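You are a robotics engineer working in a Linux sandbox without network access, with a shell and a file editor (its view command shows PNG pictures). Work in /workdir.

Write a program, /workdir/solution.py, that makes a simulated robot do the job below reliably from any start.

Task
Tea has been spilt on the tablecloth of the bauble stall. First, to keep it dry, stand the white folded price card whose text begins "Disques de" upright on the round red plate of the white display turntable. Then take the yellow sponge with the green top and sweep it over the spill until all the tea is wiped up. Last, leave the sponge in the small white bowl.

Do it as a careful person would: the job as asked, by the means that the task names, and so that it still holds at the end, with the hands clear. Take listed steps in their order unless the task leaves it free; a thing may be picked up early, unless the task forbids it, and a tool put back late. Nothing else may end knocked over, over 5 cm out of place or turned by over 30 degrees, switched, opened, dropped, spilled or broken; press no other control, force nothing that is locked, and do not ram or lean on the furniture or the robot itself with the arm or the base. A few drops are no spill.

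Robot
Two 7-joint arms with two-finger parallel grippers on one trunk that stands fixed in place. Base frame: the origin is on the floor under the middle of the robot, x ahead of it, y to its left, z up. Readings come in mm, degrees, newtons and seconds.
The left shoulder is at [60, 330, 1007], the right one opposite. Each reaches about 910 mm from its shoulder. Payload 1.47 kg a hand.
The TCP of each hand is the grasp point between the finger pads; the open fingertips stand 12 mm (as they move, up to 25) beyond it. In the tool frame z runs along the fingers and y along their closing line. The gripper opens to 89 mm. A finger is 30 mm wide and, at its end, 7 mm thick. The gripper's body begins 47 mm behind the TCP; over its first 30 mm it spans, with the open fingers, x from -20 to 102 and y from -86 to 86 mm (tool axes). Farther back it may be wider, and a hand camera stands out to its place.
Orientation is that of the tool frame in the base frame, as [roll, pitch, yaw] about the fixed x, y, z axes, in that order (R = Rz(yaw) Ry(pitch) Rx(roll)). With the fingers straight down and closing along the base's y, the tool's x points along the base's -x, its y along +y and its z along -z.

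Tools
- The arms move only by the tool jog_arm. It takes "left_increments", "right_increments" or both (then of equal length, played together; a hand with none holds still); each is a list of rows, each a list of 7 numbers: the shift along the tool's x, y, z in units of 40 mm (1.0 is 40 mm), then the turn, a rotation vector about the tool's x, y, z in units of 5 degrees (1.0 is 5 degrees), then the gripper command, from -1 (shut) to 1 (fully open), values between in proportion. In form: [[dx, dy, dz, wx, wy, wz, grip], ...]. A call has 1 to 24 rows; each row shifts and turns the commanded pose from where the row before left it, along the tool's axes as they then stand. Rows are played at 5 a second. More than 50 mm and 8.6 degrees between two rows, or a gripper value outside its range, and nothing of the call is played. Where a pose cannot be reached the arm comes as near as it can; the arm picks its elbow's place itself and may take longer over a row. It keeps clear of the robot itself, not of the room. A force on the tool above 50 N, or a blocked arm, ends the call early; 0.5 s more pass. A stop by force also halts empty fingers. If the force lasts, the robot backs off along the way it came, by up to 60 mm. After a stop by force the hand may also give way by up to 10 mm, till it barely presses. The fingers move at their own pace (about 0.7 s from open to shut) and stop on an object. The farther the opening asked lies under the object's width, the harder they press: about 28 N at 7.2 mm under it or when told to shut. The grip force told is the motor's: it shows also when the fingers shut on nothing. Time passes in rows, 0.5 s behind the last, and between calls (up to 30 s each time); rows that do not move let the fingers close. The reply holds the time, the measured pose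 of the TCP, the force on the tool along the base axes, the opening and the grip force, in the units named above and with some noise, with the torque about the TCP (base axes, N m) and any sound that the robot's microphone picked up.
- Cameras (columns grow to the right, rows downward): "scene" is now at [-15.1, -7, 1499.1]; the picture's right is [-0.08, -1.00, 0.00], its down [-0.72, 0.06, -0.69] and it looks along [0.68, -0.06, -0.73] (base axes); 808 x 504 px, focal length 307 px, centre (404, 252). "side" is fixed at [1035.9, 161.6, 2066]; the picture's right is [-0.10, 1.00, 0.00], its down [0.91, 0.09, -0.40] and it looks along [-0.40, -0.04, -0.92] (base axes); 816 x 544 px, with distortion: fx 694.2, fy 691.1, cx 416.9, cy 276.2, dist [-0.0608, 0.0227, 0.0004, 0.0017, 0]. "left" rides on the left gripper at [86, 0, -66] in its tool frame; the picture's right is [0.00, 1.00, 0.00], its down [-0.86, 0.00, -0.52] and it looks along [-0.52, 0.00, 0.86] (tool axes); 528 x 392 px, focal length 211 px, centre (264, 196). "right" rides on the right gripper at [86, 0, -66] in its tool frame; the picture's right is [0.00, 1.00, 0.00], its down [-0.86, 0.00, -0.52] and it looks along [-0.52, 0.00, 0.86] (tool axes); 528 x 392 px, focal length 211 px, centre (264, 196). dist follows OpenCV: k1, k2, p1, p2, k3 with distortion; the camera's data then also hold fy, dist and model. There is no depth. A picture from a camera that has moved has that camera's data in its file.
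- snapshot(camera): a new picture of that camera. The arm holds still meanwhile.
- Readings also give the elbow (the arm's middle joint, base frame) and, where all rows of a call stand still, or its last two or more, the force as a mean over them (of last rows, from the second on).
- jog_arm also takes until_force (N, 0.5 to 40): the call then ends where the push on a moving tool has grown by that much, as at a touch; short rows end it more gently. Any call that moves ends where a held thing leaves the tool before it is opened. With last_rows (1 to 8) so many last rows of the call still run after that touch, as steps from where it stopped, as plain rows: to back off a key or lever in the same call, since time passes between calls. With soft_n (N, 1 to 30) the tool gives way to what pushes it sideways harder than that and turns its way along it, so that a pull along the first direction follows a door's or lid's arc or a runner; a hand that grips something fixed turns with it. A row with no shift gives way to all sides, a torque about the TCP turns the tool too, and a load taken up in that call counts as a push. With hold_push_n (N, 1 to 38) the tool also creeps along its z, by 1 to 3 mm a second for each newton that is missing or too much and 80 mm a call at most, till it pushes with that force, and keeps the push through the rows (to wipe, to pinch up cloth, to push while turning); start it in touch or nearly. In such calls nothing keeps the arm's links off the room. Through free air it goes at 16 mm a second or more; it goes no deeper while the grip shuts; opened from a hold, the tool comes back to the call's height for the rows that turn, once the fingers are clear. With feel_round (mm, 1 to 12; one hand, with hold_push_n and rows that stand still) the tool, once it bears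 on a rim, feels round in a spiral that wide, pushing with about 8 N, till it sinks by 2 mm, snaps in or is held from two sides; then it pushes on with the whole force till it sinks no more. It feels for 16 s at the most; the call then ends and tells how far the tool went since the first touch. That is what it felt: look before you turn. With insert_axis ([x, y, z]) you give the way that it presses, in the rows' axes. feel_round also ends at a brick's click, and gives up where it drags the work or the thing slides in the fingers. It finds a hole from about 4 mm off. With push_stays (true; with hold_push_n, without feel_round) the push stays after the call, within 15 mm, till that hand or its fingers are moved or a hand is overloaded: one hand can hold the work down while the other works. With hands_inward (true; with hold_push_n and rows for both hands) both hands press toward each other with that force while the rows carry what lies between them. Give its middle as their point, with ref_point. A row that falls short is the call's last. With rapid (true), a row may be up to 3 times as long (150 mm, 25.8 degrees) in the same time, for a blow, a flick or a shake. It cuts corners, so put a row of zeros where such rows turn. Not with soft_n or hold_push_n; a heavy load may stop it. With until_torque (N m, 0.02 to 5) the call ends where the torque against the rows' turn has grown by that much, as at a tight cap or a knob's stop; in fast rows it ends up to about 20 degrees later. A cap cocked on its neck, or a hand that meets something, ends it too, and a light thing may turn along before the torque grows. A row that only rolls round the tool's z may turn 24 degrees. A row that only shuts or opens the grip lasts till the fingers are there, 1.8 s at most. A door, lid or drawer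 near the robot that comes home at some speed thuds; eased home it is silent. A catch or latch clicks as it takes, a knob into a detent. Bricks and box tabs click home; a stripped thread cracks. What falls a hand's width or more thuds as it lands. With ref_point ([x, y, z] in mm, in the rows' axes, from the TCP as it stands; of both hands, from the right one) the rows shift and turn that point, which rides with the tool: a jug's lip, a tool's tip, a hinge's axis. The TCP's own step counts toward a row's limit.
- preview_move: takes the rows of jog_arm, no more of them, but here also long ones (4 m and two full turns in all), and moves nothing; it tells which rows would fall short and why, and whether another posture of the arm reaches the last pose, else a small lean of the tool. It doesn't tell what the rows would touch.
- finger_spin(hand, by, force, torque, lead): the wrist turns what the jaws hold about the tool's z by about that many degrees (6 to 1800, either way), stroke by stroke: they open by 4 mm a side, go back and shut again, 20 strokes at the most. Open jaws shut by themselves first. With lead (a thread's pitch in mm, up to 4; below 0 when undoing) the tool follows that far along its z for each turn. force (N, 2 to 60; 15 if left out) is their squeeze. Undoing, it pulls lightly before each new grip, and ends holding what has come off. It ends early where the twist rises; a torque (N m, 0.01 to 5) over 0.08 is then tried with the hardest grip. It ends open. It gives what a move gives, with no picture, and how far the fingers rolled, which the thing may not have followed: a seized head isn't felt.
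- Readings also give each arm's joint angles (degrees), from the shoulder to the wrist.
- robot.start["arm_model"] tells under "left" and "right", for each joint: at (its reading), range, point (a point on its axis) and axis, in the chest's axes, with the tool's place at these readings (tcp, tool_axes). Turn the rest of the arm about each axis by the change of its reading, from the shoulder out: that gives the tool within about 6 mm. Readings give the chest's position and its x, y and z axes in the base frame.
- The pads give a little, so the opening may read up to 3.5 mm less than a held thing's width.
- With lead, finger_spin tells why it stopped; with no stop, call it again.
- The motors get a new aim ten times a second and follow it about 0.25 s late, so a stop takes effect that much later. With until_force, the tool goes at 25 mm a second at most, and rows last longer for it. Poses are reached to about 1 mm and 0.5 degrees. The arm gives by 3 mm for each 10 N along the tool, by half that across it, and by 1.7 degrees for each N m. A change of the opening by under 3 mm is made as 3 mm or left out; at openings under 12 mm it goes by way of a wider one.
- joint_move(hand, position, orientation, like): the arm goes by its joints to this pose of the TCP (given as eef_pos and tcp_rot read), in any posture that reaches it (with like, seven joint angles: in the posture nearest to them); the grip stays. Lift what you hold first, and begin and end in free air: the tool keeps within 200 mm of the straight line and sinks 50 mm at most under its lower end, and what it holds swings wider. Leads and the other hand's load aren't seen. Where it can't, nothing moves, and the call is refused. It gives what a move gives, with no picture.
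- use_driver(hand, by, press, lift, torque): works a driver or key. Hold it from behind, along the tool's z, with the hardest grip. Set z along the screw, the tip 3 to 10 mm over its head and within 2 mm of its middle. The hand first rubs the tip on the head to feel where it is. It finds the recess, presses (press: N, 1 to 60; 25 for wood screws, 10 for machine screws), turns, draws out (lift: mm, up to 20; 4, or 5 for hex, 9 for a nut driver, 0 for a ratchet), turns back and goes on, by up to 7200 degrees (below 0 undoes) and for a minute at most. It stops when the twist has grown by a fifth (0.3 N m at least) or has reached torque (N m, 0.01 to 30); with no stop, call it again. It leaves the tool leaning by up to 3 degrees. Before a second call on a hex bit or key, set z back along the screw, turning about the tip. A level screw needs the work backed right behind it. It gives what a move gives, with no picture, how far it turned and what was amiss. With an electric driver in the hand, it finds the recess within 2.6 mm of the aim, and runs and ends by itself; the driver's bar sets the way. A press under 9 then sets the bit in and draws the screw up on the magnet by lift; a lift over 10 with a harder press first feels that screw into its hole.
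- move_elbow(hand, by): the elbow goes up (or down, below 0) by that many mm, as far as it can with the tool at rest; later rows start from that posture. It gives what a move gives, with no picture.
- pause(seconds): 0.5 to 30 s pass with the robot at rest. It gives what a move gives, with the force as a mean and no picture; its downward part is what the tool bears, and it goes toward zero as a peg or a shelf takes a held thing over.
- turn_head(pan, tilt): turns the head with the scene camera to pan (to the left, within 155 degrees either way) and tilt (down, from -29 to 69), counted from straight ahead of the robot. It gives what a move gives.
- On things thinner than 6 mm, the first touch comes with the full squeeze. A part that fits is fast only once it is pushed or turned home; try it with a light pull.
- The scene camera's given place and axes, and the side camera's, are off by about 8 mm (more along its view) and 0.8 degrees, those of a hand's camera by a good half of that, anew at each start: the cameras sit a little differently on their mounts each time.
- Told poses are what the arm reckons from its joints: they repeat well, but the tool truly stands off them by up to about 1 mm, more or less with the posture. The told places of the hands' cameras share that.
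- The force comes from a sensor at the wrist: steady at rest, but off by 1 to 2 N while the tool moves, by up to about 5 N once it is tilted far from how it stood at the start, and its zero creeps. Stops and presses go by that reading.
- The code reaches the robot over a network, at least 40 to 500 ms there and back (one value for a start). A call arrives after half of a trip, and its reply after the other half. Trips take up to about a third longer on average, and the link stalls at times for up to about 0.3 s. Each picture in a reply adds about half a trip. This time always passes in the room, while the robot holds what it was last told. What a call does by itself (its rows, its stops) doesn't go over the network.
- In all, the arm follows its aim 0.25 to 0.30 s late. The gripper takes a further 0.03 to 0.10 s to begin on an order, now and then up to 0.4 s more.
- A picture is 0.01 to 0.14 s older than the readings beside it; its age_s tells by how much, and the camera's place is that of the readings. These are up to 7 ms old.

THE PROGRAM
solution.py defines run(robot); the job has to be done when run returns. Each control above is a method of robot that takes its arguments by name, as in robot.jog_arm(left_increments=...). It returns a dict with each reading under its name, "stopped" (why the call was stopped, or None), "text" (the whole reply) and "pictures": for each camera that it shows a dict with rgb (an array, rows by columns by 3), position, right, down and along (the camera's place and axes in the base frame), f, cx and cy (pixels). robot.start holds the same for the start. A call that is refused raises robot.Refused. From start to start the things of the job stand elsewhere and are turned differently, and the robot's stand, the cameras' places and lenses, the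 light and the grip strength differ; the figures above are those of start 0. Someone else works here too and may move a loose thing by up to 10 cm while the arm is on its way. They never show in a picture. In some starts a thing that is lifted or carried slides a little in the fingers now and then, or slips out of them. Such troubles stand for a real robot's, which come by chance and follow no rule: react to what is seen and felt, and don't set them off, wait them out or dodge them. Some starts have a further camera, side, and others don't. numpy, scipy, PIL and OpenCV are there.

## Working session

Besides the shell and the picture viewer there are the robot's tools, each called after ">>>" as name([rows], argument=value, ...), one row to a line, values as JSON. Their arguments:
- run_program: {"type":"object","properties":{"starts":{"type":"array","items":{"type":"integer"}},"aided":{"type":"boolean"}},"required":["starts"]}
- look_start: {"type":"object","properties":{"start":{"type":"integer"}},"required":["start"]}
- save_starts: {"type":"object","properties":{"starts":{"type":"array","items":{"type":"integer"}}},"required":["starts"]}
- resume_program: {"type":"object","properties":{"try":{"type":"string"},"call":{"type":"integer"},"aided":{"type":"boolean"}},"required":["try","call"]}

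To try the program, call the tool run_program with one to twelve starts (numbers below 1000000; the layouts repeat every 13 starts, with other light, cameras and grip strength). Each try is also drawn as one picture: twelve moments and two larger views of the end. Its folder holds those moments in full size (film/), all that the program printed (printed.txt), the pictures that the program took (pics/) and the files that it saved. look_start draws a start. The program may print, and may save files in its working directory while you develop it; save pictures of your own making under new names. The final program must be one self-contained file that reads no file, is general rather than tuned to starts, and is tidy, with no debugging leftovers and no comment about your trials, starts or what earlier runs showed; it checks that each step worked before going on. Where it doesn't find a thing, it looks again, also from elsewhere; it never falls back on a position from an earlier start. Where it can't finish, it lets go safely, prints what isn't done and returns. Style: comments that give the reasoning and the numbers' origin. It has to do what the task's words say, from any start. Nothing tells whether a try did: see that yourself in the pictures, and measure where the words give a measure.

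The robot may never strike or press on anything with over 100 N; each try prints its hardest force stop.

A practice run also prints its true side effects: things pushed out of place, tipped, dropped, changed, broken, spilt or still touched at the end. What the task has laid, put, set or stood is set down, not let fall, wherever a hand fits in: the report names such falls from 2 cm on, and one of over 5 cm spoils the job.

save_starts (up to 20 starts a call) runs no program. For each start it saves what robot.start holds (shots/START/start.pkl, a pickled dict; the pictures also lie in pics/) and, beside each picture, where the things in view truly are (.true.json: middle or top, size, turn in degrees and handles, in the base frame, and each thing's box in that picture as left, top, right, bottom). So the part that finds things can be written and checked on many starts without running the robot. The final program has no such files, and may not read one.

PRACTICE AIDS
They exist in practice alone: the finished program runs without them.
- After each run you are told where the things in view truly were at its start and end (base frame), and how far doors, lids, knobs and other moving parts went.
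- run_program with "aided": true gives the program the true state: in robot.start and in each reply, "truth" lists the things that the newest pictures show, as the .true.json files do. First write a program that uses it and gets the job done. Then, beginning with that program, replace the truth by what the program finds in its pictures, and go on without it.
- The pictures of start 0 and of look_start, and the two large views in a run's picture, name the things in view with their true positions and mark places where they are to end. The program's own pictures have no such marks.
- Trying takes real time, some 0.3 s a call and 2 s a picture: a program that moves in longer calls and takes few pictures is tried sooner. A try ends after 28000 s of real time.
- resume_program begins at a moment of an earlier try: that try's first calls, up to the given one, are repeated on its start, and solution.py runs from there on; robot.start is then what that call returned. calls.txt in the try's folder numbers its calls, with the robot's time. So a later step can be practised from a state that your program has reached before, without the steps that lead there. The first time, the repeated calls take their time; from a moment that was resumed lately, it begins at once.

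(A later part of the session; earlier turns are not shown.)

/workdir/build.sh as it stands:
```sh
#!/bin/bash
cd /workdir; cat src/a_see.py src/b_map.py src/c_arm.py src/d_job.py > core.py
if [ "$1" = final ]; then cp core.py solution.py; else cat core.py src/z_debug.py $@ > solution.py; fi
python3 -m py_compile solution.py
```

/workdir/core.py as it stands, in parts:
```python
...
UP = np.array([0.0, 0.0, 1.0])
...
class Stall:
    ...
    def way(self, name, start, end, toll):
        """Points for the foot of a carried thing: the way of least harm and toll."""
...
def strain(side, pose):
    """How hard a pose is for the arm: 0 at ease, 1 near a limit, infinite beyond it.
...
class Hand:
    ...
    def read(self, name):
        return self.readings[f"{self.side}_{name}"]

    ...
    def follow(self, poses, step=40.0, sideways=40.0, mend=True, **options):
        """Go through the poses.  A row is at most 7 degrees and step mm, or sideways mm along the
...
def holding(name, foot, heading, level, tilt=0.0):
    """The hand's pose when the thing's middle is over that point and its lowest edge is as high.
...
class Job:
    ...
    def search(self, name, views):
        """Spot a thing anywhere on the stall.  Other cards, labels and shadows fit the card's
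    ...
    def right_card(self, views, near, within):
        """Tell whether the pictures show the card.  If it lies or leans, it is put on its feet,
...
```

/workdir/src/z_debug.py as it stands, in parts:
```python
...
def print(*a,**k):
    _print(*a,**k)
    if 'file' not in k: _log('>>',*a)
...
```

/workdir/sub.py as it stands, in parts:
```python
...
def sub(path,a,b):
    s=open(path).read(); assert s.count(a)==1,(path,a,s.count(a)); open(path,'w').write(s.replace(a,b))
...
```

```bash
cd /workdir && cat src/d_job.py
```

```text
# ----------------------------------------------------------------------------------------- job

# How a thing is taken: its size, the height of the fingertips over its foot, how far ahead of its
# middle they are, and the openings for coming down around it and for holding it.
# The fingertips meet the card's leaves 35 mm under the fold, where they are 24 mm apart; 8 mm less
# presses with some 6 N, half of what would crease it.  The sponge is held across its width,
# squashed by 14 mm, and near one end: the fingers have no room to open inside the bowl, and this
# keeps them above its rim when the other end is in.
Grasp = namedtuple("Grasp", "size tips ahead open shut")
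GRASP = {"card": Grasp(CARD, 39.0, 0.0, 62.0, 16.0), "sponge": Grasp(SPONGE, 10.0, 25.0, 78.0, 46.0)}
LEANS = np.arange(0.0, 46.0, 5.0)
LEANS_MOST = 62.0   # beyond this the wrist would come down on the table
HEADINGS = np.arange(-180.0, 180.0, 10.0)
BOWL_TILT, BOWL_FLOOR = 38.0, 8.0


def holding(name, foot, heading, level, tilt=0.0):
    """The hand's pose when the thing's middle is over that point and its lowest edge is as high.

    The thing is level at the hand's lean `level`, and is now tilted by `tilt` beyond that.  The
    fingers are 30 mm wide, so a leaning one reaches lower with its corner, and farther ahead.
    """
    grasp, lean, tipped = GRASP[name], np.radians(level), np.radians(tilt)
    rise = grasp.tips + fingertip(0) * np.cos(lean) + 15 * abs(np.sin(lean))
    ahead = grasp.ahead * (1 - level / 90)
    up = rise * np.cos(tipped) + ahead * np.sin(tipped) + grasp.size[0] / 2 * abs(np.sin(tipped))
    ahead = ahead * np.cos(tipped) - (rise - grasp.size[2] / 2) * np.sin(tipped)
    offset = np.multiply.outer(up, UP) + np.asarray(ahead)[..., None] * toward(heading)
    return pose_at(foot + offset, heading, level + tilt)


def foot_of(name, pose, level):
    """The reverse of holding."""
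    from_origin = holding(name, np.zeros(3), pose[..., 3], level, pose[..., 4] - level)
    return (pose - from_origin)[..., :3]


def raised(pose, by):
    return pose + np.array([0, 0, by, 0, 0])


def moved(before, now):
    return apart(before.place, now.place) > 12 or abs(wrap(before.yaw - now.yaw, 180)) > 10


class Job:
    def __init__(self, robot):
        self.robot = robot
        self.hands = {side: Hand(robot, side) for side in ("right", "left")}
        self.stall = None
        self.tea = None
        self.passes = 0   # of the sponge over the tea

    # Looking

    def use(self, side):
        """That hand, with the other one out of its way."""
        for other in self.hands.values():
            if other.side != side:
                other.park()
        if self.hands[side].wound_up() and not self.hands[side].holds():
            self.hands[side].park()
        return self.hands[side]

    def survey(self, attempt):
        """Pictures of the whole front of the stall; each attempt has other viewpoints."""
        height, forward = ((340, 0), (400, 70), (300, -30))[attempt % 3]
        spots = (("left", 130), ("left", 430), ("right", -60), ("right", -340))
        return [self.use(side).look_down(np.array([590.0 + forward, y, TABLE]), height)
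                for side, y in spots]

    def places_for(self, name, near=None, within=np.inf):
        places = self.stall.places(near, within)
        # The white sides of the bowl and of the turntable mustn't pass for the card.
        for other, found in self.stall.things.items():
            on_table = places[:, 2] == TABLE
            if other == "plate" and name != other:
                places = places[~on_table | (apart(places, found.place) > PLATE_RADIUS + 20)]
            if other == "bowl" and name == "card":
                places = places[apart(places, found.place) > BOWL_RADIUS + 10]
        if name in ("plate", "bowl"):
            places[:, 2] = TABLE
        return places

    def spot(self, name, views, near=None, within=np.inf):
        """Enter the thing in the map if the pictures show it."""
        found = fit(views, SHAPES[name], self.places_for(name, near, within))
        if name == "sponge" and "bowl" in self.stall.things:
            places = self.places_for("bowl", self.stall.things["bowl"].place, 60)
            filled = fit(views, SHAPES["filled bowl"], places)
            if filled.score > max(found.score, SHAPES["filled bowl"].least):
                self.stall.note("bowl", filled)
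                found = filled._replace(place=filled.place + BOWL_FLOOR * UP)
        if found.score < SHAPES[name].least:
            return None
        self.stall.note(name, found)
        return found

    def read_card(self, guess):
        """Look at both leaves of what may be the card; enter it in the map if the words are right."""
        for _ in range(2):   # a second time if it wasn't quite where the hand looked
            middle = guess.place + CARD[2] / 2 * UP
            eyes = guess.place + 110 * toward(guess.yaw + np.array([90.0, -90.0])) + 220 * UP
            side = min(self.hands, key=lambda side: sum(viewing(side, middle, eye)[0] for eye in eyes))
            views = [self.use(side).look_at(middle, eye) for eye in eyes]
            found = fit(views, SHAPES["card"], self.places_for("card", guess.place, 130))
            if found.score < 0.6:
                return False
            # Other writing correlates by a third at most, the right words by twice that.
            if max(wording(view, found) for view in views) > 0.48:
                self.stall.note("card", found)
                return True
            if apart(found.place, guess.place) < 15 and abs(wrap(found.yaw - guess.yaw, 180)) < 20:
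                break
            guess = found
        return False

    def search(self, name, views):
        """Spot a thing anywhere on the stall.  Other cards, labels and shadows fit the card's
        outline too, so its words are read."""
        if name != "card":
            return bool(self.spot(name, views))
        places = self.places_for(name)
        for _ in range(3):
            guess = fit(views, SHAPES[name], places)
            if guess.score < 0.5:
                break
            if self.read_card(guess):
                return True
            places = places[apart(places, guess.place) > 60]
        return False

    def take_stock(self):
        for side in self.hands:
            self.use(side).calibrate()
        missing = ["plate", "sponge", "bowl", "card"]
        for attempt in range(3):
            views = self.survey(attempt)
            if self.stall is None:
                self.stall = Stall(views)
            missing = [name for name in missing if not self.search(name, views)]
            if self.tea is None:
                tea = max((tea_in(view) for view in views), key=len)
                if len(tea):
                    self.tea = tea
                    self.stall.note_spill(tea)
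            if not missing and self.tea is not None:
                return
        raise Impossible(f"not found: {', '.join(missing) or 'the spill'}")

    def around(self, near):
        """Pictures of a place: from two sides and then, if they are asked for, from four."""
        point, views = np.append(near[:2], TABLE + 30), []
        for eyes in ([(-45, -85), (-45, 85)], [(65, 0), (-110, 0)]):
            for x, y in eyes:
                hand = self.use("left" if near[1] > 0 else "right")
                views.append(hand.look_at(point, point + (x, y, 240)))
            yield views

    def find(self, near, *names):
        """Look for things where they should be, and then everywhere."""
        for views in self.around(near):
            names = [name for name in names if not self.spot(name, views, near, 180)]
            if not names:
                return
        for name in names:
            if name == "card" and self.right_card(views, near, 220):
                continue
            for attempt in range(3):
                surveyed = self.survey(attempt)
                if self.search(name, surveyed) or name == "card" and self.right_card(surveyed, near, 2000):
                    break
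            else:
                raise Impossible(f"the {name} isn't to be seen anywhere")

    # Planning

    def effort(self, name, side, pose):
        """The cost of a pose that holds the thing, or is about to, and of the way up from it."""
        dip = clash(self.stall, self.stall.heights(name), pose, GRASP[name].open)
        return np.maximum(strain(side, pose), strain(side, raised(pose, 50))) + dip / 10

    def easiest(self, name, side, poses):
        poses = poses.reshape(-1, 5)
        costs = self.effort(name, side, poses)
        return costs.min(), poses[costs.argmin()]

    def free_spots(self, name, near):
        """The 250 best spots for standing the thing on bare cloth, and their costs."""
        room = self.stall.room(name)[::2, ::2]
        spots, room = self.stall.points[::2, ::2][room > 0], room[room > 0]
        costs = (np.maximum(65 - room, 0) / 20) ** 2 + apart(spots, near) / 300
        best = np.argsort(costs)[:250]
        return spots[best], costs[best]

    def plan(self, name, cost_of_rest, holder):
        """Choose the hand and the grip: (side, pose of the grasp, pose of a stop or None).

        The hand must lean the same way at the grasp as at the goal, and neither arm reaches
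        the whole stall.  So it may be best, or the only way, to stand the thing on bare cloth
        first, turned to suit the hand that takes it on from there.
        """
        _, place, yaw = self.stall.things[name]
        ends = np.array([0.0, 180.0])
        rest = {side: np.array([cost_of_rest(side, lean) for lean in LEANS]) for side in self.hands}
        grasps = holding(name, place, wrap(yaw + ends)[:, None], LEANS)
        taking = {side: self.effort(name, side, grasps) for side in self.hands}
        if holder:   # then the first grip is the one that it has
            for side, costs in taking.items():
                costs[:] = np.where((LEANS == holder.level) & (side == holder.side), 0, np.inf)
        plans = []
        for side in self.hands:
            total = taking[side] + rest[side]
            plans.append((total.min(), side, grasps.reshape(-1, 5)[total.argmin()], None))

        spots, crowding = self.free_spots(name, place)
        stops = holding(name, spots[:, None, None], HEADINGS[:, None], LEANS)
        setting = {side: self.effort(name, side, stops) for side in self.hands}
        onward = np.min([(setting[side] + rest[side]).min(2) for side in self.hands], 0)
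        onward = np.minimum(onward, np.roll(onward, len(HEADINGS) // 2, 1))
        for side in self.hands:
            # The 2 stands for the chances of a mishap that one more grasp brings.
            total = 2 + taking[side].min(0) + setting[side] + (onward.T + crowding).T[..., None]
            best = np.unravel_index(total.argmin(), total.shape)
            grasp = grasps[taking[side][:, best[2]].argmin(), best[2]]
            plans.append((total.min(), side, grasp, stops[best]))
        cost, *plan = min(plans, key=lambda p: p[0])
        if not np.isfinite(cost):
            raise Impossible(f"no hand can bring the {name} where it has to go")
        return plan

    # Handling

    def holder(self):
        return next((hand for hand in self.hands.values() if hand.holds()), None)

    def grasp(self, name, side, pose):
        """Close that hand on the thing and return it, or None if the plan has to be made anew."""
        hand, before = self.use(side), self.stall.things[name]
        hand.opening = GRASP[name].open
        hand.travel(raised(pose, 55))
        # Someone may have moved it meanwhile.  From straight above, the white card shows only
        # faintly, so any doubt is settled by a proper look.
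        found = fit([hand.look()], SHAPES[name], self.places_for(name, before.place, 40))
        if found.score < 0.55 or moved(before, found):
            self.find(before.place, name)
            found = self.stall.things[name]
            if moved(before, found):
                return None
            self.use(side).travel(raised(pose, 55))
        self.stall.note(name, found)
        hand.level, heading = pose[4], pose[3] + wrap(found.yaw - pose[3], 180)
        self.close_on(hand, name, holding(name, found.place, heading, hand.level))
        return hand

    def close_on(self, hand, name, pose):
        hand.go([raised(pose, 45)])
        if hand.follow([pose], step=6, until_force=4):
            # A finger has landed on something.  If that is low, like the blanket's hem, a grip
            # from just above it still holds; the fingertips come forward by 6 mm as they close.
            if hand.pose()[2] > pose[2] + 10:
                raise Mishap(f"a finger landed on something beside the {name}")
            hand.shift(7 * UP)
        hand.grip(GRASP[name].shut, steps=5 if name == "card" else 0)
        if not hand.holds():
            raise Mishap(f"the fingers closed beside the {name}")

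    def take(self, name, cost_of_rest):
        """Get the thing into a grip that suits the rest of the step; returns the hand."""
        for _ in range(6):
            holder = self.holder()
            side, pose, stop = self.plan(name, cost_of_rest, holder)
            hand = holder or self.grasp(name, side, pose)
            if hand and stop is None:
                return hand
            if hand:
                self.carry(hand, name, stop)
                self.set_down(hand, name, stop)
        raise Mishap(f"the {name} could not be taken")

    def lengthwise(self, hand, feet, tilts, last):
        """Headings that keep the card's fold along its way, as far as the arm allows, and end
        with the last one if that is given.  A card that slips out while it goes sideways is
        thrown over by its speed and by the finger behind it; one that goes lengthwise stands."""
        run = np.gradient(feet, axis=0)[:, :2]
        across = run @ toward(HEADINGS + 90)[:, :2].T
        poses = holding("card", feet[:, None] + 45 * UP, HEADINGS, hand.level, tilts[:, None])
        costs = np.minimum(self.effort("card", hand.side, poses), 100) + (across / 3) ** 2
        # The cheapest sequence of headings, found point by point; 10 degrees of turning cost 1.
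        turning = abs(HEADINGS[:, None] - HEADINGS) / 10
        total, before = abs(HEADINGS - hand.pose()[3]) / 10, []
        for cost in costs:
            before.append((total + turning).argmin(1))
            total = (total + turning).min(1) + cost
        chosen = [(total if last is None else total + abs(HEADINGS - wrap(last)) / 10).argmin()]
        for choice in before[:0:-1]:
            chosen.insert(0, choice[chosen[0]])
        headings = HEADINGS[chosen]
        headings[:4] = hand.pose()[3]
        if last is not None:
            headings[-4:] = wrap(last)
        return ndimage.uniform_filter1d(headings, 7, mode="nearest")

    def carry(self, hand, name, goal, any_heading=False):
< truncated lines 307-378 >
...part(middle, near) > 60 or within > 300):   # then look from close by
            *_, views = self.around(middle)
            score, middle, turn = fit_tumbled(views, stall.places(middle, 60, every=2), stall.floor)
        if score < 0.75:   # the bowl or the turntable's corner may pass for a card with up to 0.7
            return False
        foot = np.append(middle[:2], stall.floor(middle))
        if turn[2, 2] > np.cos(np.radians(7)) and abs(middle[2] - foot[2] - CARD[2] / 2) < 7:
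            stall.note("card", Found(score, foot, np.degrees(np.arctan2(turn[1, 0], turn[0, 0]))))
            return True
        if abs(turn[2, 1]) > 0.55:   # over by a third of a right angle, it can't right itself
            self.roll_upright(middle, turn)
        elif turn[2, 2] > -0.3:
            self.lift_upright(middle, turn)
        else:
            raise Impossible("the card is stuck upside down")
        raise Mishap("the card had tumbled")

    def choose(self, options):
        """The hand and the pose of the cheapest of some (cost, side, pose)."""
        cost, side, pose = min(options, key=lambda option: option[0])
        if not np.isfinite(cost):
            raise Impossible("the card has tumbled out of reach")
        return self.use(side), pose

    def roll_upright(self, middle, turn):
        """A card that lies on one leaf can't be gripped, but it can be rolled back on to its feet:
        the fingertips press on the raised foot and draw it over the other one."""
        feet = [middle + turn @ (0, y, -CARD[2] / 2) for y in (-CARD[1] / 2, CARD[1] / 2)]
        pivot, edge = sorted(feet, key=lambda foot: foot[2])
        across = np.degrees(np.arctan2(turn[0, 0], -turn[1, 0]))
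        outward = toward(across) * np.sign((pivot - middle) @ toward(across))
        start = np.arctan2((edge - pivot) @ outward, (edge - pivot)[2])
        # The tips overlap the leaf by 12 of their 30 mm; from 17 mm on they would hold it down.
        angles = np.append(start, np.linspace(max(start, 0.45), 1.25, 6))[:, None]
        arc = (pivot + (CARD[1] * np.sin(angles) + 3) * outward
               + (CARD[1] * np.cos(angles) + fingertip(30)) * UP)
        hand, arc = self.choose([(strain(side, poses).max(), side, poses) for side in self.hands
                                 for poses in pose_at(arc, wrap(across + np.array([[0], [180]])), 0.0)])
        hand.opening = 30.0
        hand.travel(raised(arc[0], 30))
        if start < 0.3:   # until the edge is past the top, only friction draws it along
            hand.follow([raised(arc[0], 3)], step=5, until_force=3)
            hand.play([hand.row()] * 16, hold_push_n=3)
            if hand.pose()[2] < arc[0, 2] - 10:
                raise Mishap("the fingers missed the card's edge")
            draw = CARD[1] * (0.3 - np.sin(start)) * tool_axes(arc[0]) @ outward
            hand.play([hand.row(draw / 24)] * 24, hold_push_n=3)
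        hand.follow(arc[1:], step=2, until_force=3)
        hand.shift(60 * UP, step=15)

    def lift_upright(self, middle, turn):
        """Take a card that leans on something, or stands on its end, and stand it on bare cloth.

        The grip is toward the fold's higher end: by 12 mm or, beside the bowl or the turntable,
        by 40 mm, which keeps the fingertips above them.
        """
        along, options = np.degrees(np.arctan2(-turn[0, 1], turn[1, 1])), []
        for heading, off in product((along, wrap(along + 180)), (12, 40)):
            slope = np.arctan2(turn[:, 2] @ toward(heading), turn[2, 2])
            foot = (middle + off * turn[2, 0] * turn[:, 0]
                    - (CARD[2] * np.cos(slope) + CARD[0] * abs(np.sin(slope))) / 2 * UP)
            for level, side in product(np.degrees(slope) + np.arange(-15, 65, 5), self.hands):
                pose = holding("card", foot, heading, level, -np.degrees(slope))
                cost = self.effort("card", side, pose) + ((level - 20) / 50) ** 2 + off / 60
                options.append((cost if -25 < level < 92 else np.inf, side, (pose, level, off)))
        hand, (pose, level, off) = self.choose(options)
        hand.opening, hand.level = GRASP["card"].open, level
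        hand.travel(raised(pose, 70))
        self.close_on(hand, "card", pose)
        hand.shift(15 * UP, step=5)
        if off > 12:   # it hangs lower than a card held at its middle, so it is turned up first
            above = raised(pose, 70)
            hand.go([above, np.append(above[:4], min(level, LEANS_MOST))], step=15)
        self.put_aside(hand, "card")

    def free_hands(self, name):
        """Leave both hands empty, open and clear.  Returns where the lower one last was."""
        readings = self.robot.pause(seconds=0.5)
        for hand in self.hands.values():
            hand.readings = readings
        hand = min(self.hands.values(), key=lambda hand: hand.pose()[2])
        if hand.holds():
            try:
                self.put_aside(hand, name)
            except Mishap:
                if hand.holds():   # then it is set down right here, on whatever is there
                    hand.shift((TABLE + 25 - hand.pose()[2]) * UP, step=4, until_force=2)
        last = hand.pose()[:3]
        hand.grip(GRASP[name].open)
        hand.shift(max(CLEAR - last[2], 0) * UP, step=20)
        return last

    def persist(self, name, step):
        """Repeat a step until it tells that it worked."""
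        lost = False
        for _ in range(25):
            try:
                if lost:
                    self.find(self.free_hands(name), name)
                lost = False
                if step():
                    return
            except Mishap as mishap:
                print(f"Looking again: {mishap}"[:110])
                lost = True
        raise Impossible(f"too many mishaps with the {name}")

    def still_there(self, name, view, least):
        """Check in a picture, taken with a full hand, that a goal hasn't been moved."""
        before = self.stall.things[name].place
        found = fit([view], SHAPES[name], self.places_for(name, before, 130))
        if found.score < least:
            self.put_aside(self.holder(), "card" if name == "plate" else "sponge")
            self.find(before, name)
            return False
        self.stall.note(name, found)
        return apart(found.place, before) < 15

    # The steps

    def over_plate(self, side, lean):
        top = self.stall.things["plate"].place + PLATE_HEIGHT * UP
        return self.easiest("card", side, holding("card", top, HEADINGS, lean))

    def card_is_on_plate(self):
        """Upright, as the fitted shape is, and with its whole foot on the plate."""
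        card, plate = (self.stall.things[name].place for name in ("card", "plate"))
        return card[2] > TABLE and apart(card, plate) < PLATE_RADIUS - np.hypot(*CARD[:2]) / 2 - 7

    def stand_card(self):
        if not self.card_is_on_plate():
            hand = self.take("card", lambda side, lean: self.over_plate(side, lean)[0])
            goal = self.over_plate(hand.side, hand.level)[1]
            self.carry(hand, "card", goal, any_heading=True)
            goal[3] = hand.pose()[3]
            if not self.still_there("plate", hand.look(), 0.4):   # the hand hides a third of it
                return False
            self.set_down(hand, "card", goal)
            self.find(goal[:3], "plate", "card")
        return self.card_is_on_plate()

    def strokes(self, side, lean):
        """The best set of strokes over the tea: (cost, a pair of poses for each stroke).

        The sponge goes sideways, so that the fingers push it rather than drag it.  Each stroke
        runs on past the tea as far as the bowl, the wares and the table's edge allow.
        """
        heights = self.stall.heights("sponge")
        taken = heights > 15
        half = np.array([SPONGE[0] / 2, SPONGE[1] / 2, 0])
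        outline = half * [(u, v, 0) for u in (-1, -0.5, 0, 0.5, 1) for v in (-1, 0, 1)]
        best = np.inf, []
        for heading in HEADINGS[::2]:
            turn = turn_z(heading)
            tea = self.tea @ turn
            low, high = tea.min(0), tea.max(0)
            # The sponge's ends overhang the tea by 12 mm, and the lanes overlap by half.
            spare = max((high - low)[0] / 2 + 12 - half[0], 0)
            lanes = (low + high)[0] / 2 + np.linspace(-spare, spare, int(np.ceil(spare / 22)) + 1)
            along = np.arange(low[1] - 15, high[1] + 20, 5)
            cost, strokes, left = 0.0, [], np.ones(len(tea))
            for lane in lanes:
                feet = np.array([(lane, y, TABLE) for y in along]) @ turn.T
                poses = holding("sponge", feet, heading, lean)
                strains = strain(side, poses)
                free = (np.isfinite(strains) & (self.stall.at(self.stall.inland, feet) > 20)
                        & (clash(self.stall, heights, poses, 48) < 8)
                        & (self.stall.at(taken, feet[:, None] + outline @ turn.T).max(1) < 0.5))
                runs = ndimage.label(free)[0]
                if free.sum() < 3:
                    continue
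                run = np.flatnonzero(runs == np.bincount(runs[free]).argmax())
                strokes.append(poses[run[[0, -1]]])
                cost = max(cost, strains[run].max() + 1 - len(run) / len(along))
                # Tea is taken for sure from 8 mm inside the swept area, and half at its edge.
                inside = np.min([half[0] - abs(tea[:, 0] - lane),
                                 half[1] + tea[:, 1] - along[run[0]],
                                 half[1] - tea[:, 1] + along[run[-1]]], 0)
                left = np.clip(0.5 - inside / 16, 0, left)
            if strokes and left.mean() < 0.75:
                best = min(best, (cost + 20 * left.mean(), np.array(strokes)), key=lambda b: b[0])
        return best

    def in_bowl(self, side, level):
        """The best pose for the sponge in the bowl: (cost, pose).

        The sponge is longer than the bowl is wide, so it goes in with its free end down.  It then
        lies on the rim with that end against the far wall, its lowest edge 8 mm over the cloth
        and its middle 12 mm from the bowl's toward the raised end.
        """
        feet = self.stall.things["bowl"].place + BOWL_FLOOR * UP + 12 * toward(HEADINGS)
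        poses = holding("sponge", feet, HEADINGS, level, BOWL_TILT)
        costs = np.maximum(strain(side, poses), self.effort("sponge", side, raised(poses, 10)))
        # Leaning farther, the gripper's body would come down on the rim.
        return costs.min() if level + BOWL_TILT < 70 else np.inf, poses[costs.argmin()]

    def sweep(self, hand, strokes):
        """Go along each stroke from both ends to 15 mm past its middle.  The sponge pushes a little
        tea ahead, which so stays in reach and gets neither under the blanket nor off the table."""
        room = np.minimum(self.stall.distance(self.stall.heights("sponge") > 0), self.stall.inland)
        roomier = self.stall.at(room, foot_of("sponge", strokes, hand.level)).sum(0).argmax()
        self.carry(hand, "sponge", strokes[0, roomier])
        height = np.inf
        for stroke, end in product(strokes, (roomier, 1 - roomier)):
            start, far = stroke[end], stroke[1 - end]
            hand.go([raised(start, 14)], step=15)
            self.touch_down(hand, start, 3)
            height = min(height, hand.pose()[2] - 1.5)   # the lowest touch is the one on the cloth
            stop = start + min(0.5 + 15 / apart(start, far), 1) * (far - start)
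            hand.follow([raised(stop, height - stop[2])], step=5, until_force=6)
            hand.shift(12 * UP, step=12)
            if not hand.holds():
                raise Mishap("the sponge slipped out of the fingers")

    def cloth_is_dry(self):
        return len(self.tea) == 0

    def wipe(self):
        """One pass over the tea.  Tells whether wiping is over: the cloth is dry, or what is left
        is out of reach or has withstood six passes."""
        plans = {key: self.strokes(*key) for key in product(self.hands, LEANS)}
        if self.passes == 6 or not any(len(strokes) for _, strokes in plans.values()):
            return True
        hand = self.take("sponge", lambda *key: plans[key][0] + min(self.in_bowl(*key)[0], 4))
        self.sweep(hand, plans[hand.side, hand.level][1])
        view = self.peek(hand, self.stall.points[self.stall.spill].mean(0), 150)
        self.tea = drops_in(view, self.stall)
        self.passes += 1
        if self.passes == 1:   # specks are too small to see, so all is gone over again, 10 mm wider
            wider = self.stall.distance(self.stall.spill) <= 10
            self.tea = np.vstack([self.tea, self.stall.points[wider]])
        return self.cloth_is_dry()

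    def sponge_is_in_bowl(self):
        return self.stall.things["sponge"].place[2] == TABLE + BOWL_FLOOR

    def leave_sponge(self):
        self.stall.spill[:] = False
        if not self.sponge_is_in_bowl():
            hand = self.take("sponge", lambda side, lean: self.in_bowl(side, lean)[0])
            view = self.peek(hand, self.stall.things["bowl"].place, 125)
            if not self.still_there("bowl", view, SHAPES["bowl"].least):
                return False
            goal = self.in_bowl(hand.side, hand.level)[1]
            # In on a slant, so that the low end passes well inside the rim.
            slant = np.append(UP + 0.4 * toward(goal[3]), (0, 0))
            self.carry(hand, "sponge", goal + 55 * slant)
            hand.go([goal + 30 * slant], step=10)
            stopped = hand.follow([goal - 12 * slant], step=2, until_force=3)
            if not (stopped and hand.holds() and hand.pose()[2] < goal[2] + 15):
                raise Mishap("the sponge didn't come to rest deep in the bowl")
            hand.grip(70)
            hand.grip(89)
            hand.shift(-50 * tool_axes(goal)[2], step=15)
            self.find(goal[:3], "sponge")
        return self.sponge_is_in_bowl()

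    def check_card(self):
        self.find(self.stall.things["plate"].place, "plate", "card")
        return self.stand_card()


def run(robot):
    job = Job(robot)
    steps = [("stand the card on the turntable", "card", job.stand_card),
             ("wipe up the tea", "sponge", job.wipe),
             ("leave the sponge in the bowl", "sponge", job.leave_sponge),
             ("see that the card still stands", "card", job.check_card)]
    try:
        job.take_stock()
        while steps:
            job.persist(*steps[0][1:])
            steps.pop(0)
        print("Done." if job.cloth_is_dry() else "Not done: some tea is left.  The rest is done.")
    except (Impossible, Mishap, robot.Refused) as trouble:
        print(f"Stopped: {trouble}.  Not done: {'; '.join(step[0] for step in steps)}.")
        with suppress(Mishap, robot.Refused):
            job.free_hands(steps[0][1])
    for hand in job.hands.values():
        with suppress(Mishap, robot.Refused):
            hand.park()
```

```bash
cd /workdir && sed -n 300,382p src/d_job.py; echo ------; cat src/z_debug.py; echo -----; cat exp_drop.py
```

```text
        headings = HEADINGS[chosen]
        headings[:4] = hand.pose()[3]
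        if last is not None:
            headings[-4:] = wrap(last)
        return ndimage.uniform_filter1d(headings, 7, mode="nearest")

    def carry(self, hand, name, goal, any_heading=False):
        """Bring what the hand holds to a goal's place and attitude, just clear of what is there."""
        start = hand.pose()
        here, there = (foot_of(name, pose, hand.level) for pose in (start, goal))

        def attitudes(feet):   # heading and tilt, changing evenly on the way
            gone = apart(feet, here) / (apart(feet, here) + apart(feet, there) + 1e-6)
            return (start[3] + gone * (wrap(goal[3]) - start[3]),
                    start[4] + gone * (goal[4] - start[4]) - hand.level)

        headings, tilts = attitudes(self.stall.points)
        toll = strain(hand.side, holding(name, self.stall.points + 50 * UP, headings, hand.level, tilts))
        feet = self.stall.way(name, here, there, np.minimum(toll, 200))
        headings, tilts = attitudes(feet)
        headings[-1], tilts[-1] = goal[3], goal[4] - hand.level
        if name == "card":
            headings = self.lengthwise(hand, feet, tilts, None if any_heading else goal[3])
        # Up and down on ramps of 45 degrees; the hand, too, has to clear things.
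        heights = self.stall.clearance(name, feet, headings)
        heights[0] = max(heights[0], here[2])
        feet[:, 2] = (heights - apart(feet[:, None], feet)).max(1)
        poses = holding(name, feet, headings, hand.level, tilts)
        for _ in range(3):
            poses[:, 2] += clash(self.stall, self.stall.heights(name), poses, hand.opening)
        hand.go(poses[:1], step=15)
        hand.go(poses, step=30, sideways=7 if name == "card" else 25)
        if not hand.holds():
            raise Mishap(f"the {name} slipped out of the fingers")

    def peek(self, hand, point, ahead):
        """A picture of a spot by the hand that holds the sponge.  The sponge hides the lower half
        of it, so the hand stops short of the spot and leans until its camera looks down."""
        feet = point - ahead * toward(HEADINGS)
        feet[:, 2] = self.stall.clearance("sponge", feet, HEADINGS)
        poses = holding("sponge", feet, HEADINGS, hand.level, max(38 - hand.level, 0))
        costs = (self.effort("sponge", hand.side, poses)
                 + self.stall.at(self.stall.harm("sponge"), feet) / 5)
        if not np.isfinite(costs.min()):
            raise Mishap("the hand can't look there with the sponge in it")
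        self.carry(hand, "sponge", poses[costs.argmin()])
        return hand.look()

    def touch_down(self, hand, pose, force):
        """Lower the hand until what it holds bears on something, at about that pose's height."""
        if hand.pose()[2] > pose[2] + 18:
            hand.go([raised(pose, 15)], step=15)
        stopped = hand.follow([raised(pose, -12)], step=2, until_force=force)
        if not stopped or not hand.holds():
            raise Mishap("nothing bore on the hand where it was lowered")

    def set_down(self, hand, name, pose):
        self.touch_down(hand, pose, 2)
        hand.grip(GRASP[name].open)
        hand.shift(55 * UP, step=20)
        self.stall.note(name, Found(1.0, foot_of(name, pose, hand.level), pose[3]))

    def put_aside(self, hand, name):
        """Stand what the hand holds on bare cloth near by."""
        spots, crowding = self.free_spots(name, hand.pose())
        # A card that is let go up to 30 degrees off level drops on to its feet.
        tilt = np.clip(hand.level, 0, LEANS_MOST) - hand.level
        poses = holding(name, spots[:, None], HEADINGS, hand.level, tilt)
        costs = self.effort(name, hand.side, poses) + crowding[:, None]
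        pose = poses.reshape(-1, 5)[costs.argmin()]
        self.carry(hand, name, pose)
        self.set_down(hand, name, pose)

    def right_card(self, views, near, within):
        """Tell whether the pictures show the card.  If it lies or leans, it is put on its feet,
        and has to be looked for anew."""
        stall = self.stall
        score, middle, turn = fit_tumbled(views, stall.places(near, within, every=2), stall.floor)
        if score > 0.6 and (apart(middle, near) > 60 or within > 300):   # then look from close by
            *_, views = self.around(middle)
            score, middle, turn = fit_tumbled(views, stall.places(middle, 60, every=2), stall.floor)
        if score < 0.75:   # the bowl or the turntable's corner may pass for a card with up to 0.7
            return False
------


# ======================= development only =======================
import pickle as _pk, traceback as _tb, time as _time
_LOG=open('moves.txt','w'); _PICS=[]; _MOUNT={}; _TR={}
_N={'card':'christmas disc price card','sponge':'sponge','bowl':'weighing bowl','plate':'turntable'}
def _log(*a): print(*a,file=_LOG,flush=True)
def _short():
    o=[]
    for k,n in _N.items():
        if n in _TR and k!='lying card':
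            t=_TR[n]; o.append(f"{k[0]}{[int(v) for v in t.get('centre',t.get('top'))]}"+(f"y{t.get('yaw')}t{t.get('tilt')}" if k=='card' else ''))
    return ' '.join(o).replace(', ',',')
class _Spy:
    def __init__(s,r): s._r=r; s.start=r.start; s.Refused=r.Refused; s.n=0
    def __getattr__(s,name):
        def call(**kw):
            r=getattr(s._r,name)(**kw); s.n+=1
            for t in r.get('truth') or []: _TR[t['name']]=t
            if name=='snapshot':
                _PICS.append(dict(n=s.n,hand=kw['camera'],pic=r['pictures'][kw['camera']],truth=dict(_TR),fits=[])); _log(s.n,'snap',kw['camera'],'pic',len(_PICS)-1,_short())
            elif name=='jog_arm':
                h='left' if 'left_increments' in kw else 'right'
                o={k:v for k,v in kw.items() if 'incr' not in k}
                _log(s.n,f"t{r['t']}",h[0],len(kw[h+'_increments']),o or '',*[str(r[h+'_'+k]).replace(' ','') for k in('eef_pos','tcp_rot','force','opening','grasp_force')],'q',str([int(v) for v in r[h+'_joint angles']]).replace(' ',''),(r['stopped'] or '')[:70],_short() if r[h+'_grasp_force']>1 or r['stopped'] else '')
            elif name=='joint_move': _log(s.n,f"t{r['t']}",name,kw['hand'],r[kw['hand']+'_joint angles'],r['stopped'])
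            else: _log(s.n,name,kw)
            return r
        return call
_fit=fit
def fit(views,shape,places):
    t0=_time.process_time(); f=_fit(views,shape,places); k=[k for k,v in SHAPES.items() if v is shape]; k=k[0] if k else 'other'; e=''
    if _N.get(k) in _TR and f.place is not None:
        t=_TR[_N[k]]; e=f"err {np.round(f.place[:2]-t.get('centre',t.get('top'))[:2],1)}"+(f" {wrap(f.yaw-t['yaw'],180):.1f}" if k=='card' else '')
    _log('   fit',k,len(views),f"{f.score:.2f}",f.place,f"{f.yaw:.1f}",e,f"{_time.process_time()-t0:.1f}s")
    if _PICS: _PICS[-1]['fits'].append((k,len(views),tuple(f)))
    return f
_look=Hand.look
def _lk(s):
    v=_look(s); _PICS[-1]['mount']=s.mounting.error.copy(); _log('   mounting',s.side,len(s.mounting.seen),len(s.mounting.pairs),s.mounting.error.round(2)); return v
Hand.look=_lk
_ft=fit_tumbled
def fit_tumbled(v,p,f):
    t0=_time.process_time(); r=_ft(v,p,f); _log('   tumbled',round(r[0],2),r[1],r[2][2].round(2),_short()[:32],round(_time.process_time()-t0),'s'); return r
_wording=wording
def wording(v,c):
    w=_wording(v,c); _log('   words',round(float(w),2)); return w
_plan=Job.plan
def _p(s,name,c,h):
    r=_plan(s,name,c,h); _log('   plan',name,r[0],np.round(r[1]),None if r[2] is None else np.round(r[2])); return r
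Job.plan=_p
_dry=Job.cloth_is_dry
def _d(s):
    _log('>> tea left',len(s.tea)); return _dry(s)
Job.cloth_is_dry=_d
_run=run
_print=print
def print(*a,**k):
    _print(*a,**k)
    if 'file' not in k: _log('>>',*a)
def run(robot):
    try: _run(_Spy(robot))
    except Exception: _print(_tb.format_exc()[-900:])
    _pk.dump(_PICS,open('log.pkl','wb'))
-----

_DROP={'n':0,'r':None,'job':None}
_play=Hand.play
def _pl(s,rows,**o):
    if _DROP['r'] and s.opening==16 and not o and len(rows)>2 and s.read('grasp_force')>1.2 and any(abs(r[0])+abs(r[1])>0.1 for r in rows):
        p=np.array(s.read('eef_pos')); R=s.rotation(); c=_DROP['job'].stall.things['plate'].place; d0=apart(p,c)
        for i,r in enumerate(rows):
            p=p+R@(40*np.array(r[:3])); R=R@Rotation.from_rotvec(5*np.array(r[3:6]),degrees=True).as_matrix()
            if apart(p,c)<_DROP['r']<d0:
                rows=[list(r) for r in rows[:i+3]]
                for r in rows[i:i+2]: r[6]=30/44.5-1
                _play(s,rows); _log('>> DROP at',p.round(),'r',round(_DROP['r']),_short()); _DROP['r']=None; _DROP['n']+=1
                return 'injected drop'
    return _play(s,rows,**o)
Hand.play=_pl
def _exp(robot):
    job=Job(robot); _DROP['job']=job; job.take_stock()
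    rng=np.random.default_rng(int(robot.start['left_eef_pos'][0]))
    try:
        for k in range(3):
            _DROP['r']=rng.uniform(55,105)
            job.persist('card',job.stand_card)
            _log('>> STANDS',_short())
            if k<2:
                def away():
                    if job.stall.things['card'].place[2]==TABLE: return True
                    hand=job.take('card',lambda side,lean:job.over_plate(side,lean)[0]); job.put_aside(hand,'card'); return True
                _DROP['r']=None; job.persist('card',away)
    except (Impossible,Mishap) as e: print('Stopped',e)
_run=_exp
```

```bash
cd /workdir && ./build.sh && awk 'length>104 {print FILENAME": "FNR": "length}' core.py; python3 -m pyflakes core.py 2>&1 | head; ls runs | tail -20
```

```text
core.py: 206: 105
core.py: 712: 105
core.py: 965: 107
core.py: 1109: 105
python3.13: No module named pyflakes
034_start35
034_start39
034_start41
035_start52
035_start53
035_start54
035_start55
035_start56
035_start57
036_start52
036_start58
036_start59
036_start60
037_start59
038_start59
038_start61
038_start62
038_start63
038_start64
038_start65
```

```bash
cd /workdir && for n in 206 712 965 1109; do sed -n "${n}p" core.py; done; cat sub.py; python3 - <<'E'
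import ast,re
src=open('core.py').read()
t=ast.parse(src)
names=set()
for n in ast.walk(t):
    if isinstance(n,(ast.FunctionDef,ast.ClassDef)): names.add(n.name)
    if isinstance(n,ast.Assign):
        for x in n.targets:
            for y in ast.walk(x):
                if isinstance(y,ast.Name): names.add(y.id)
                if isinstance(y,ast.Attribute): names.add(y.attr)
    if isinstance(n,(ast.Import,ast.ImportFrom)):
        for a in n.names: names.add(a.asname or a.name)
    if isinstance(n,ast.arg): names.add(n.arg)
for k in sorted(names):
    if len(re.findall(r'\b'+re.escape(k)+r'\b',src))<2: print('once:',k)
E
```

```text
        for pixels in (8, 4, 2, 1, 0.7):   # false pairs lose their weight as the true ones draw together
                    return self.follow(targets[first + len(rows) - 1:], step, sideways, False, **options)
                if self.search(name, surveyed) or name == "card" and self.right_card(surveyed, near, 2000):
        toll = strain(hand.side, holding(name, self.stall.points + 50 * UP, headings, hand.level, tilts))
A,B,C,D,Z=('src/'+n for n in('a_see.py','b_map.py','c_arm.py','d_job.py','z_debug.py'))
def sub(path,a,b):
    s=open(path).read(); assert s.count(a)==1,(path,a,s.count(a)); open(path,'w').write(s.replace(a,b))
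def between(path,a,b,new):
    s=open(path).read(); assert s.count(a)==1,(a,s.count(a)); i=s.index(a); j=s.index(b,i+1); open(path,'w').write(s[:i]+new+s[j:])
```

```bash
cd /workdir && python3 - <<'E'
from sub import *
sub(A,"""        for pixels in (8, 4, 2, 1, 0.7):   # false pairs lose their weight as the true ones draw together
""","""        # False pairs lose their weight as the true ones draw together.
        for pixels in (8, 4, 2, 1, 0.7):
""")
sub(C,"""                    return self.follow(targets[first + len(rows) - 1:], step, sideways, False, **options)
""","""                    rest = targets[first + len(rows) - 1:]
                    return self.follow(rest, step, sideways, False, **options)
""")
sub(D,"""                if self.search(name, surveyed) or name == "card" and self.right_card(surveyed, near, 2000):
                    break
""","""                if self.search(name, surveyed):
                    break
                if name == "card" and self.right_card(surveyed, near, np.inf):
                    break
""")
sub(D,"""        toll = strain(hand.side, holding(name, self.stall.points + 50 * UP, headings, hand.level, tilts))
        feet = self.stall.way(name, here, there, np.minimum(toll, 200))
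""","""        anywhere = holding(name, self.stall.points + 50 * UP, headings, hand.level, tilts)
        feet = self.stall.way(name, here, there, np.minimum(strain(hand.side, anywhere), 200))
""")
E
./build.sh exp_drop.py && awk 'length>104' core.py; echo built
```

```text
built
```

>>> run_program(starts=[27,30,32], aided=true)

```text
start 27: the program ran to its end; ended at 324 s after 178 calls; force stops 1, the hardest at 50 N; side effects: sponge was laid on the spill, not wiped over it; picture: runs/039_start27/film.png
truly, at the start (base frame, mm): christmas disc price card middle [516.0, -231.0, 787.0], turned -59.0 degrees; turntable top [638.0, 385.0, 796.0], turned 72.0 degrees; sponge middle [710.0, 200.0, 766.0]; weighing bowl middle [560.0, 200.0, 774.0], turned -90.0 degrees; bauble middle [741.0, -46.0, 814.0], turned -27.0 degrees; turntable plate middle [638.0, 385.0, 792.0], turned to 0.0 degrees (shut 0.0, open 360.0); bauble cap middle [757.0, -15.0, 823.0], turned -27.0 degrees; acrylic disc middle [644.0, -287.0, 751.0], turned -52.0 degrees; display turntable middle [638.0, 385.0, 768.0], turned 72.0 degrees; acrylic disc middle [567.0, -353.0, 751.0], turned -60.0 degrees; bauble middle [770.0, -153.0, 787.0], turned -32.0 degrees; bauble middle [753.0, -223.0, 790.0], turned -33.0 degrees; bauble cap middle [773.0, -193.0, 797.0], turned -33.0 degrees; bauble cap middle [788.0, -123.0, 794.0], turned -32.0 degrees; bauble middle [749.0, 70.0, 786.0], turned -25.0 degrees; wooden peg middle [463.0, -413.0, 746.0], turned -90.0 degrees
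truly, at the end (base frame, mm): christmas disc price card middle [638.0, 383.0, 833.0], turned 81.0 degrees; turntable top [638.0, 384.0, 796.0], turned 66.0 degrees; sponge middle [710.0, 200.0, 766.0]; weighing bowl middle [560.0, 200.0, 774.0], turned -90.0 degrees; turntable plate middle [638.0, 384.0, 792.0], turned to -6.6 degrees (shut 0.0, open 360.0); display turntable middle [638.0, 384.0, 768.0], turned 73.0 degrees; turntable switch middle [714.0, 353.0, 767.0], slid to 0.0 (shut 0.0, open 14.0); eighteen euro price card middle [535.0, -548.0, 753.0], turned -86.0 degrees; wooden peg middle [463.0, -413.0, 746.0], turned -90.0 degrees; bauble middle [629.0, -572.0, 797.0], turned -56.0 degrees; acrylic disc middle [600.0, -456.0, 751.0], turned -70.0 degrees; speckled card stand middle [639.0, -560.0, 761.0], turned -89.0 degrees; bauble middle [630.0, -688.0, 797.0], turned -64.0 degrees; acrylic disc middle [567.0, -353.0, 751.0], turned -60.0 degrees; dotted card stand middle [636.0, -682.0, 761.0], turned -95.0 degrees; wooden sledge middle [928.0, 471.0, 820.0], turned -34.0 degrees
truly, parts that move: turntable plate turns from 0 (shut) to 360 (open) degrees: 0 at the start, -6.6 to 0 on the way, -6.6 at the end; turntable switch slides from 0 (shut) to 14 (open) mm: 0 at the start, 0 to 0 on the way, 0 at the end; cash box key turns from 0 (shut) to 90 (open) degrees: 0 at the start, 0 to 0 on the way, 0 at the end; cash box lid turns from 0 (shut) to 105 (open) degrees: -0 at the start, -0 to -0 on the way, -0 at the end
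Looking again: stopped in row 18 (left hand): the held thing left the tool; the commanded pose is now the meas
Looking again: injected drop
Looking again: injected drop
Looking again: injected drop

start 30: the program ran to its end; ended at 558 s after 237 calls; force stops 0; side effects: sponge was laid on the spill, not wiped over it; picture: runs/039_start30/film.png
truly, at the start (base frame, mm): christmas disc price card middle [522.0, -217.0, 787.0], turned 3.0 degrees; turntable top [612.0, 540.0, 796.0], turned 4.0 degrees; sponge middle [585.0, 44.0, 766.0]; weighing bowl middle [614.0, 200.0, 774.0], turned 169.0 degrees; bauble middle [741.0, -47.0, 814.0], turned -27.0 degrees; bauble cap middle [757.0, -15.0, 823.0], turned -27.0 degrees; acrylic disc middle [644.0, -287.0, 751.0], turned -52.0 degrees; bauble middle [770.0, -153.0, 787.0], turned -32.0 degrees; bauble middle [749.0, 70.0, 786.0], turned -25.0 degrees; bauble cap middle [788.0, -123.0, 794.0], turned -32.0 degrees; acrylic disc middle [567.0, -353.0, 751.0], turned -60.0 degrees; bauble middle [753.0, -223.0, 790.0], turned -33.0 degrees; bauble cap middle [773.0, -193.0, 797.0], turned -33.0 degrees; bauble cap middle [764.0, 101.0, 795.0], turned -25.0 degrees; turntable switch middle [611.0, 458.0, 767.0], slid to 0.0 (shut 0.0, open 14.0); bauble cap middle [776.0, -273.0, 795.0], turned -36.0 degrees
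truly, at the end (base frame, mm): christmas disc price card middle [614.0, 543.0, 833.0], turned 60.0 degrees; turntable top [612.0, 540.0, 796.0], turned 3.0 degrees; sponge middle [585.0, 44.0, 766.0]; weighing bowl middle [614.0, 200.0, 774.0], turned 169.0 degrees; turntable plate middle [612.0, 540.0, 792.0], turned to -1.1 degrees (shut 0.0, open 360.0); display turntable middle [612.0, 540.0, 768.0], turned 4.0 degrees; turntable switch middle [611.0, 458.0, 767.0], slid to 0.0 (shut 0.0, open 14.0); eighteen euro price card middle [535.0, -548.0, 753.0], turned -86.0 degrees; wooden peg middle [463.0, -413.0, 746.0], turned -90.0 degrees; bauble cap middle [643.0, -580.0, 830.0], turned -56.0 degrees; bauble middle [629.0, -572.0, 797.0], turned -56.0 degrees; acrylic disc middle [600.0, -456.0, 751.0], turned -70.0 degrees; bauble cap middle [642.0, -695.0, 831.0], turned -64.0 degrees; speckled card stand middle [639.0, -560.0, 761.0], turned -89.0 degrees; bauble middle [630.0, -689.0, 797.0], turned -64.0 degrees; acrylic disc middle [567.0, -353.0, 751.0], turned -60.0 degrees
truly, parts that move: turntable switch slides from 0 (shut) to 14 (open) mm: 0 at the start, 0 to 0 on the way, 0 at the end; turntable plate turns from 0 (shut) to 360 (open) degrees: 0 at the start, -1.1 to 0.1 on the way, -1.1 at the end; cash box key turns from 0 (shut) to 90 (open) degrees: 0 at the start, 0 to 0 on the way, 0 at the end; cash box lid turns from 0 (shut) to 105 (open) degrees: -0 at the start, -0 to -0 on the way, -0 at the end
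Looking again: injected drop
Looking again: the card had tumbled
Looking again: injected drop
Looking again: injected drop
Looking again: the card had tumbled

start 32: the program ran to its end; ended at 525 s after 230 calls; force stops 0; side effects: sponge was laid on the spill, not wiped over it; picture: runs/039_start32/film.png
truly, at the start (base frame, mm): christmas disc price card middle [464.0, -216.0, 787.0], turned 70.0 degrees; turntable top [567.0, 522.0, 796.0], turned -43.0 degrees; sponge middle [506.0, 37.0, 766.0]; weighing bowl middle [516.0, 170.0, 774.0], turned -91.0 degrees; bauble middle [691.0, -47.0, 814.0], turned -27.0 degrees; bauble cap middle [707.0, -15.0, 823.0], turned -27.0 degrees; bauble middle [720.0, -153.0, 787.0], turned -32.0 degrees; turntable switch middle [506.0, 467.0, 767.0], slid to 0.0 (shut 0.0, open 14.0); bauble cap middle [738.0, -123.0, 794.0], turned -32.0 degrees; bauble cap middle [723.0, -193.0, 797.0], turned -33.0 degrees; bauble middle [703.0, -223.0, 790.0], turned -33.0 degrees; acrylic disc middle [594.0, -287.0, 751.0], turned -52.0 degrees; bauble middle [699.0, 70.0, 786.0], turned -25.0 degrees; turntable plate middle [567.0, 522.0, 792.0], turned to 0.0 degrees (shut 0.0, open 360.0); bauble cap middle [726.0, -273.0, 795.0], turned -36.0 degrees; bauble middle [768.0, -197.0, 787.0], turned -87.0 degrees
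truly, at the end (base frame, mm): christmas disc price card middle [568.0, 522.0, 833.0], turned 121.0 degrees; turntable top [567.0, 522.0, 796.0], turned -43.0 degrees; sponge middle [506.0, 37.0, 766.0]; weighing bowl middle [516.0, 170.0, 774.0], turned -91.0 degrees; turntable plate middle [567.0, 522.0, 792.0], turned to 0.5 degrees (shut 0.0, open 360.0); display turntable middle [567.0, 522.0, 768.0], turned -43.0 degrees; turntable switch middle [506.0, 467.0, 767.0], slid to 0.0 (shut 0.0, open 14.0); bauble cap middle [593.0, -580.0, 830.0], turned -56.0 degrees; eighteen euro price card middle [485.0, -548.0, 753.0], turned -86.0 degrees; bauble middle [579.0, -572.0, 797.0], turned -56.0 degrees; wooden peg middle [413.0, -413.0, 746.0], turned -90.0 degrees; bauble cap middle [592.0, -695.0, 831.0], turned -64.0 degrees; acrylic disc middle [550.0, -456.0, 751.0], turned -70.0 degrees; speckled card stand middle [589.0, -560.0, 761.0], turned -89.0 degrees; bauble middle [580.0, -689.0, 797.0], turned -64.0 degrees; cash box key middle [721.0, 777.0, 790.0], turned to 0.0 degrees (shut 0.0, open 90.0)
truly, parts that move: turntable switch slides from 0 (shut) to 14 (open) mm: 0 at the start, 0 to 0 on the way, 0 at the end; turntable plate turns from 0 (shut) to 360 (open) degrees: 0 at the start, -0.9 to 0.5 on the way, 0.5 at the end; cash box key turns from 0 (shut) to 90 (open) degrees: 0 at the start, 0 to 0 on the way, 0 at the end
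Looking again: injected drop
Looking again: the card had tumbled
Looking again: injected drop
Looking again: injected drop
Looking again: the card had tumbled
```

```bash
cd /workdir && cat lg.sh; grep -n "stopped\|>>\|tumbled" runs/039_start27/moves.txt | cut -c1-260; grep -n -i "force" runs/039_start27/calls.txt | grep -v until_force | head
```

```text
#!/bin/bash
# lg.sh run from [to]
sed -n "/$2/,${3:-\$}p" runs/$1/moves.txt | sed -E 's/stopped in row ([0-9]+) \((left|right) hand\): the force[^c]*c[^c]*(mu|muc|much)? /TOUCH\1 /; s/stopped in row ([0-9]+) \((left|right) hand\): the held thing[^;]*;?/LEFT\1/; s/ p\[.*//; s/\.[0-9]([],])/\1/g; s/\{.until_force.: /{/' | cut -c1-200
81:55 t98.7 l 24  [600.5,65.8,855.8] [-179.8,-20.5,-110.4] [-0.6,-0.3,0.1] 15.7 0.0 q [-21,44,52,93,-16,55,-79] stopped in row 18 (left hand): the held thing left the tool; the comma c[573,14,787]y-113.0t0 s[710,200,766] b[560,200,774] p[638,385,796]
82:>> Looking again: stopped in row 18 (left hand): the held thing left the tool; the commanded pose is now the meas
103:70 t127.3 l 16  [642.8,153.0,859.8] [179.9,-0.1,-102.1] [-0.4,0.5,-0.1] 14.8 0.1 q [3,33,16,89,-10,58,-78] stopped in row 7 (left hand): the held thing left the tool; the comman c[623,110,787]y-111.0t0 s[710,200,766] b[560,200,774] p[638,385,796]
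104:>> DROP at [635. 330. 874.] r 65 c[623,110,787]y-111.0t0 s[710,200,766] b[560,200,774] p[638,385,796]
105:>> Looking again: injected drop
124:83 t151.1 l 13  [624.1,110.5,814.6] [-179.7,-0.1,-111.4] [0.5,1.3,2.1] 22.9 3.3 q [17,35,4,93,-3,50,-88] stopped in row 7 (left hand): the force on the tool passed its limit a c[623,108,787]y-111.0t0 s[710,200,766] b[560,200,774] p[638,385,796]
130:87 t159.8 l 14 {'until_force': 2} [637.1,384.5,859.6] [180.0,-0.1,-80.2] [-0.4,0.3,0.6] 17.7 6.0 q [-1,27,-4,98,2,54,-87] stopped in row 10 (left hand): the force on the tool changed by as muc c[637,382,833]y-80.0t0 s[710,200,766] b[560,200,774] p[638,385,
141:>> STANDS c[637,382,833]y-80.0t0 s[710,200,766] b[560,200,774] p[638,385,796]
153:102 t189.5 l 14 {'until_force': 2} [550.7,530.6,811.6] [-180.0,-0.2,20.1] [-0.5,0.1,0.5] 18.0 6.8 q [6,26,-30,113,18,44,-15] stopped in row 11 (left hand): the force on the tool changed by as muc c[553,532,787]y20.0t0 s[710,200,766] b[560,200,774] p[638,38
166:>> DROP at [601. 462. 874.] r 86 c[579,504,787]y-66.0t0 s[710,200,766] b[560,200,774] p[638,385,796]
167:>> Looking again: injected drop
192:128 t235.5 l 14 {'until_force': 2} [640.5,386.8,857.7] [-180.0,0.0,-60.1] [-0.1,0.4,0.8] 18.0 7.0 q [16,30,-26,97,16,55,-75] stopped in row 10 (left hand): the force on the tool changed by as muc c[641,384,833]y-60.0t0 s[710,200,766] b[560,200,774] p[638,3
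203:>> STANDS c[641,384,833]y-60.0t0 s[710,200,766] b[560,200,774] p[638,384,796]
215:143 t264.4 l 14 {'until_force': 2} [639.9,549.8,811.9] [-180.0,-0.1,20.1] [-0.6,0.0,0.0] 18.0 6.8 q [14,50,-48,86,40,61,-23] stopped in row 10 (left hand): the force on the tool changed by as muc c[638,550,787]y20.0t0 s[710,200,766] b[560,200,774] p[638,38
228:>> DROP at [640. 471. 874.] r 104 c[642,504,787]y73.0t0 s[710,200,766] b[560,200,774] p[638,384,796]
229:>> Looking again: injected drop
257:172 t315.9 l 14 {'until_force': 2} [638.4,382.0,859.2] [179.9,-5.0,80.2] [0.0,0.2,0.8] 18.0 6.2 q [11,27,-17,100,4,52,73] stopped in row 11 (left hand): the force on the tool changed by as muc c[638,383,833]y81.0t0 s[710,200,766] b[560,200,774] p[638,384,7
268:>> STANDS c[638,383,833]y81.0t0 s[710,200,766] b[560,200,774] p[638,384,796]
```

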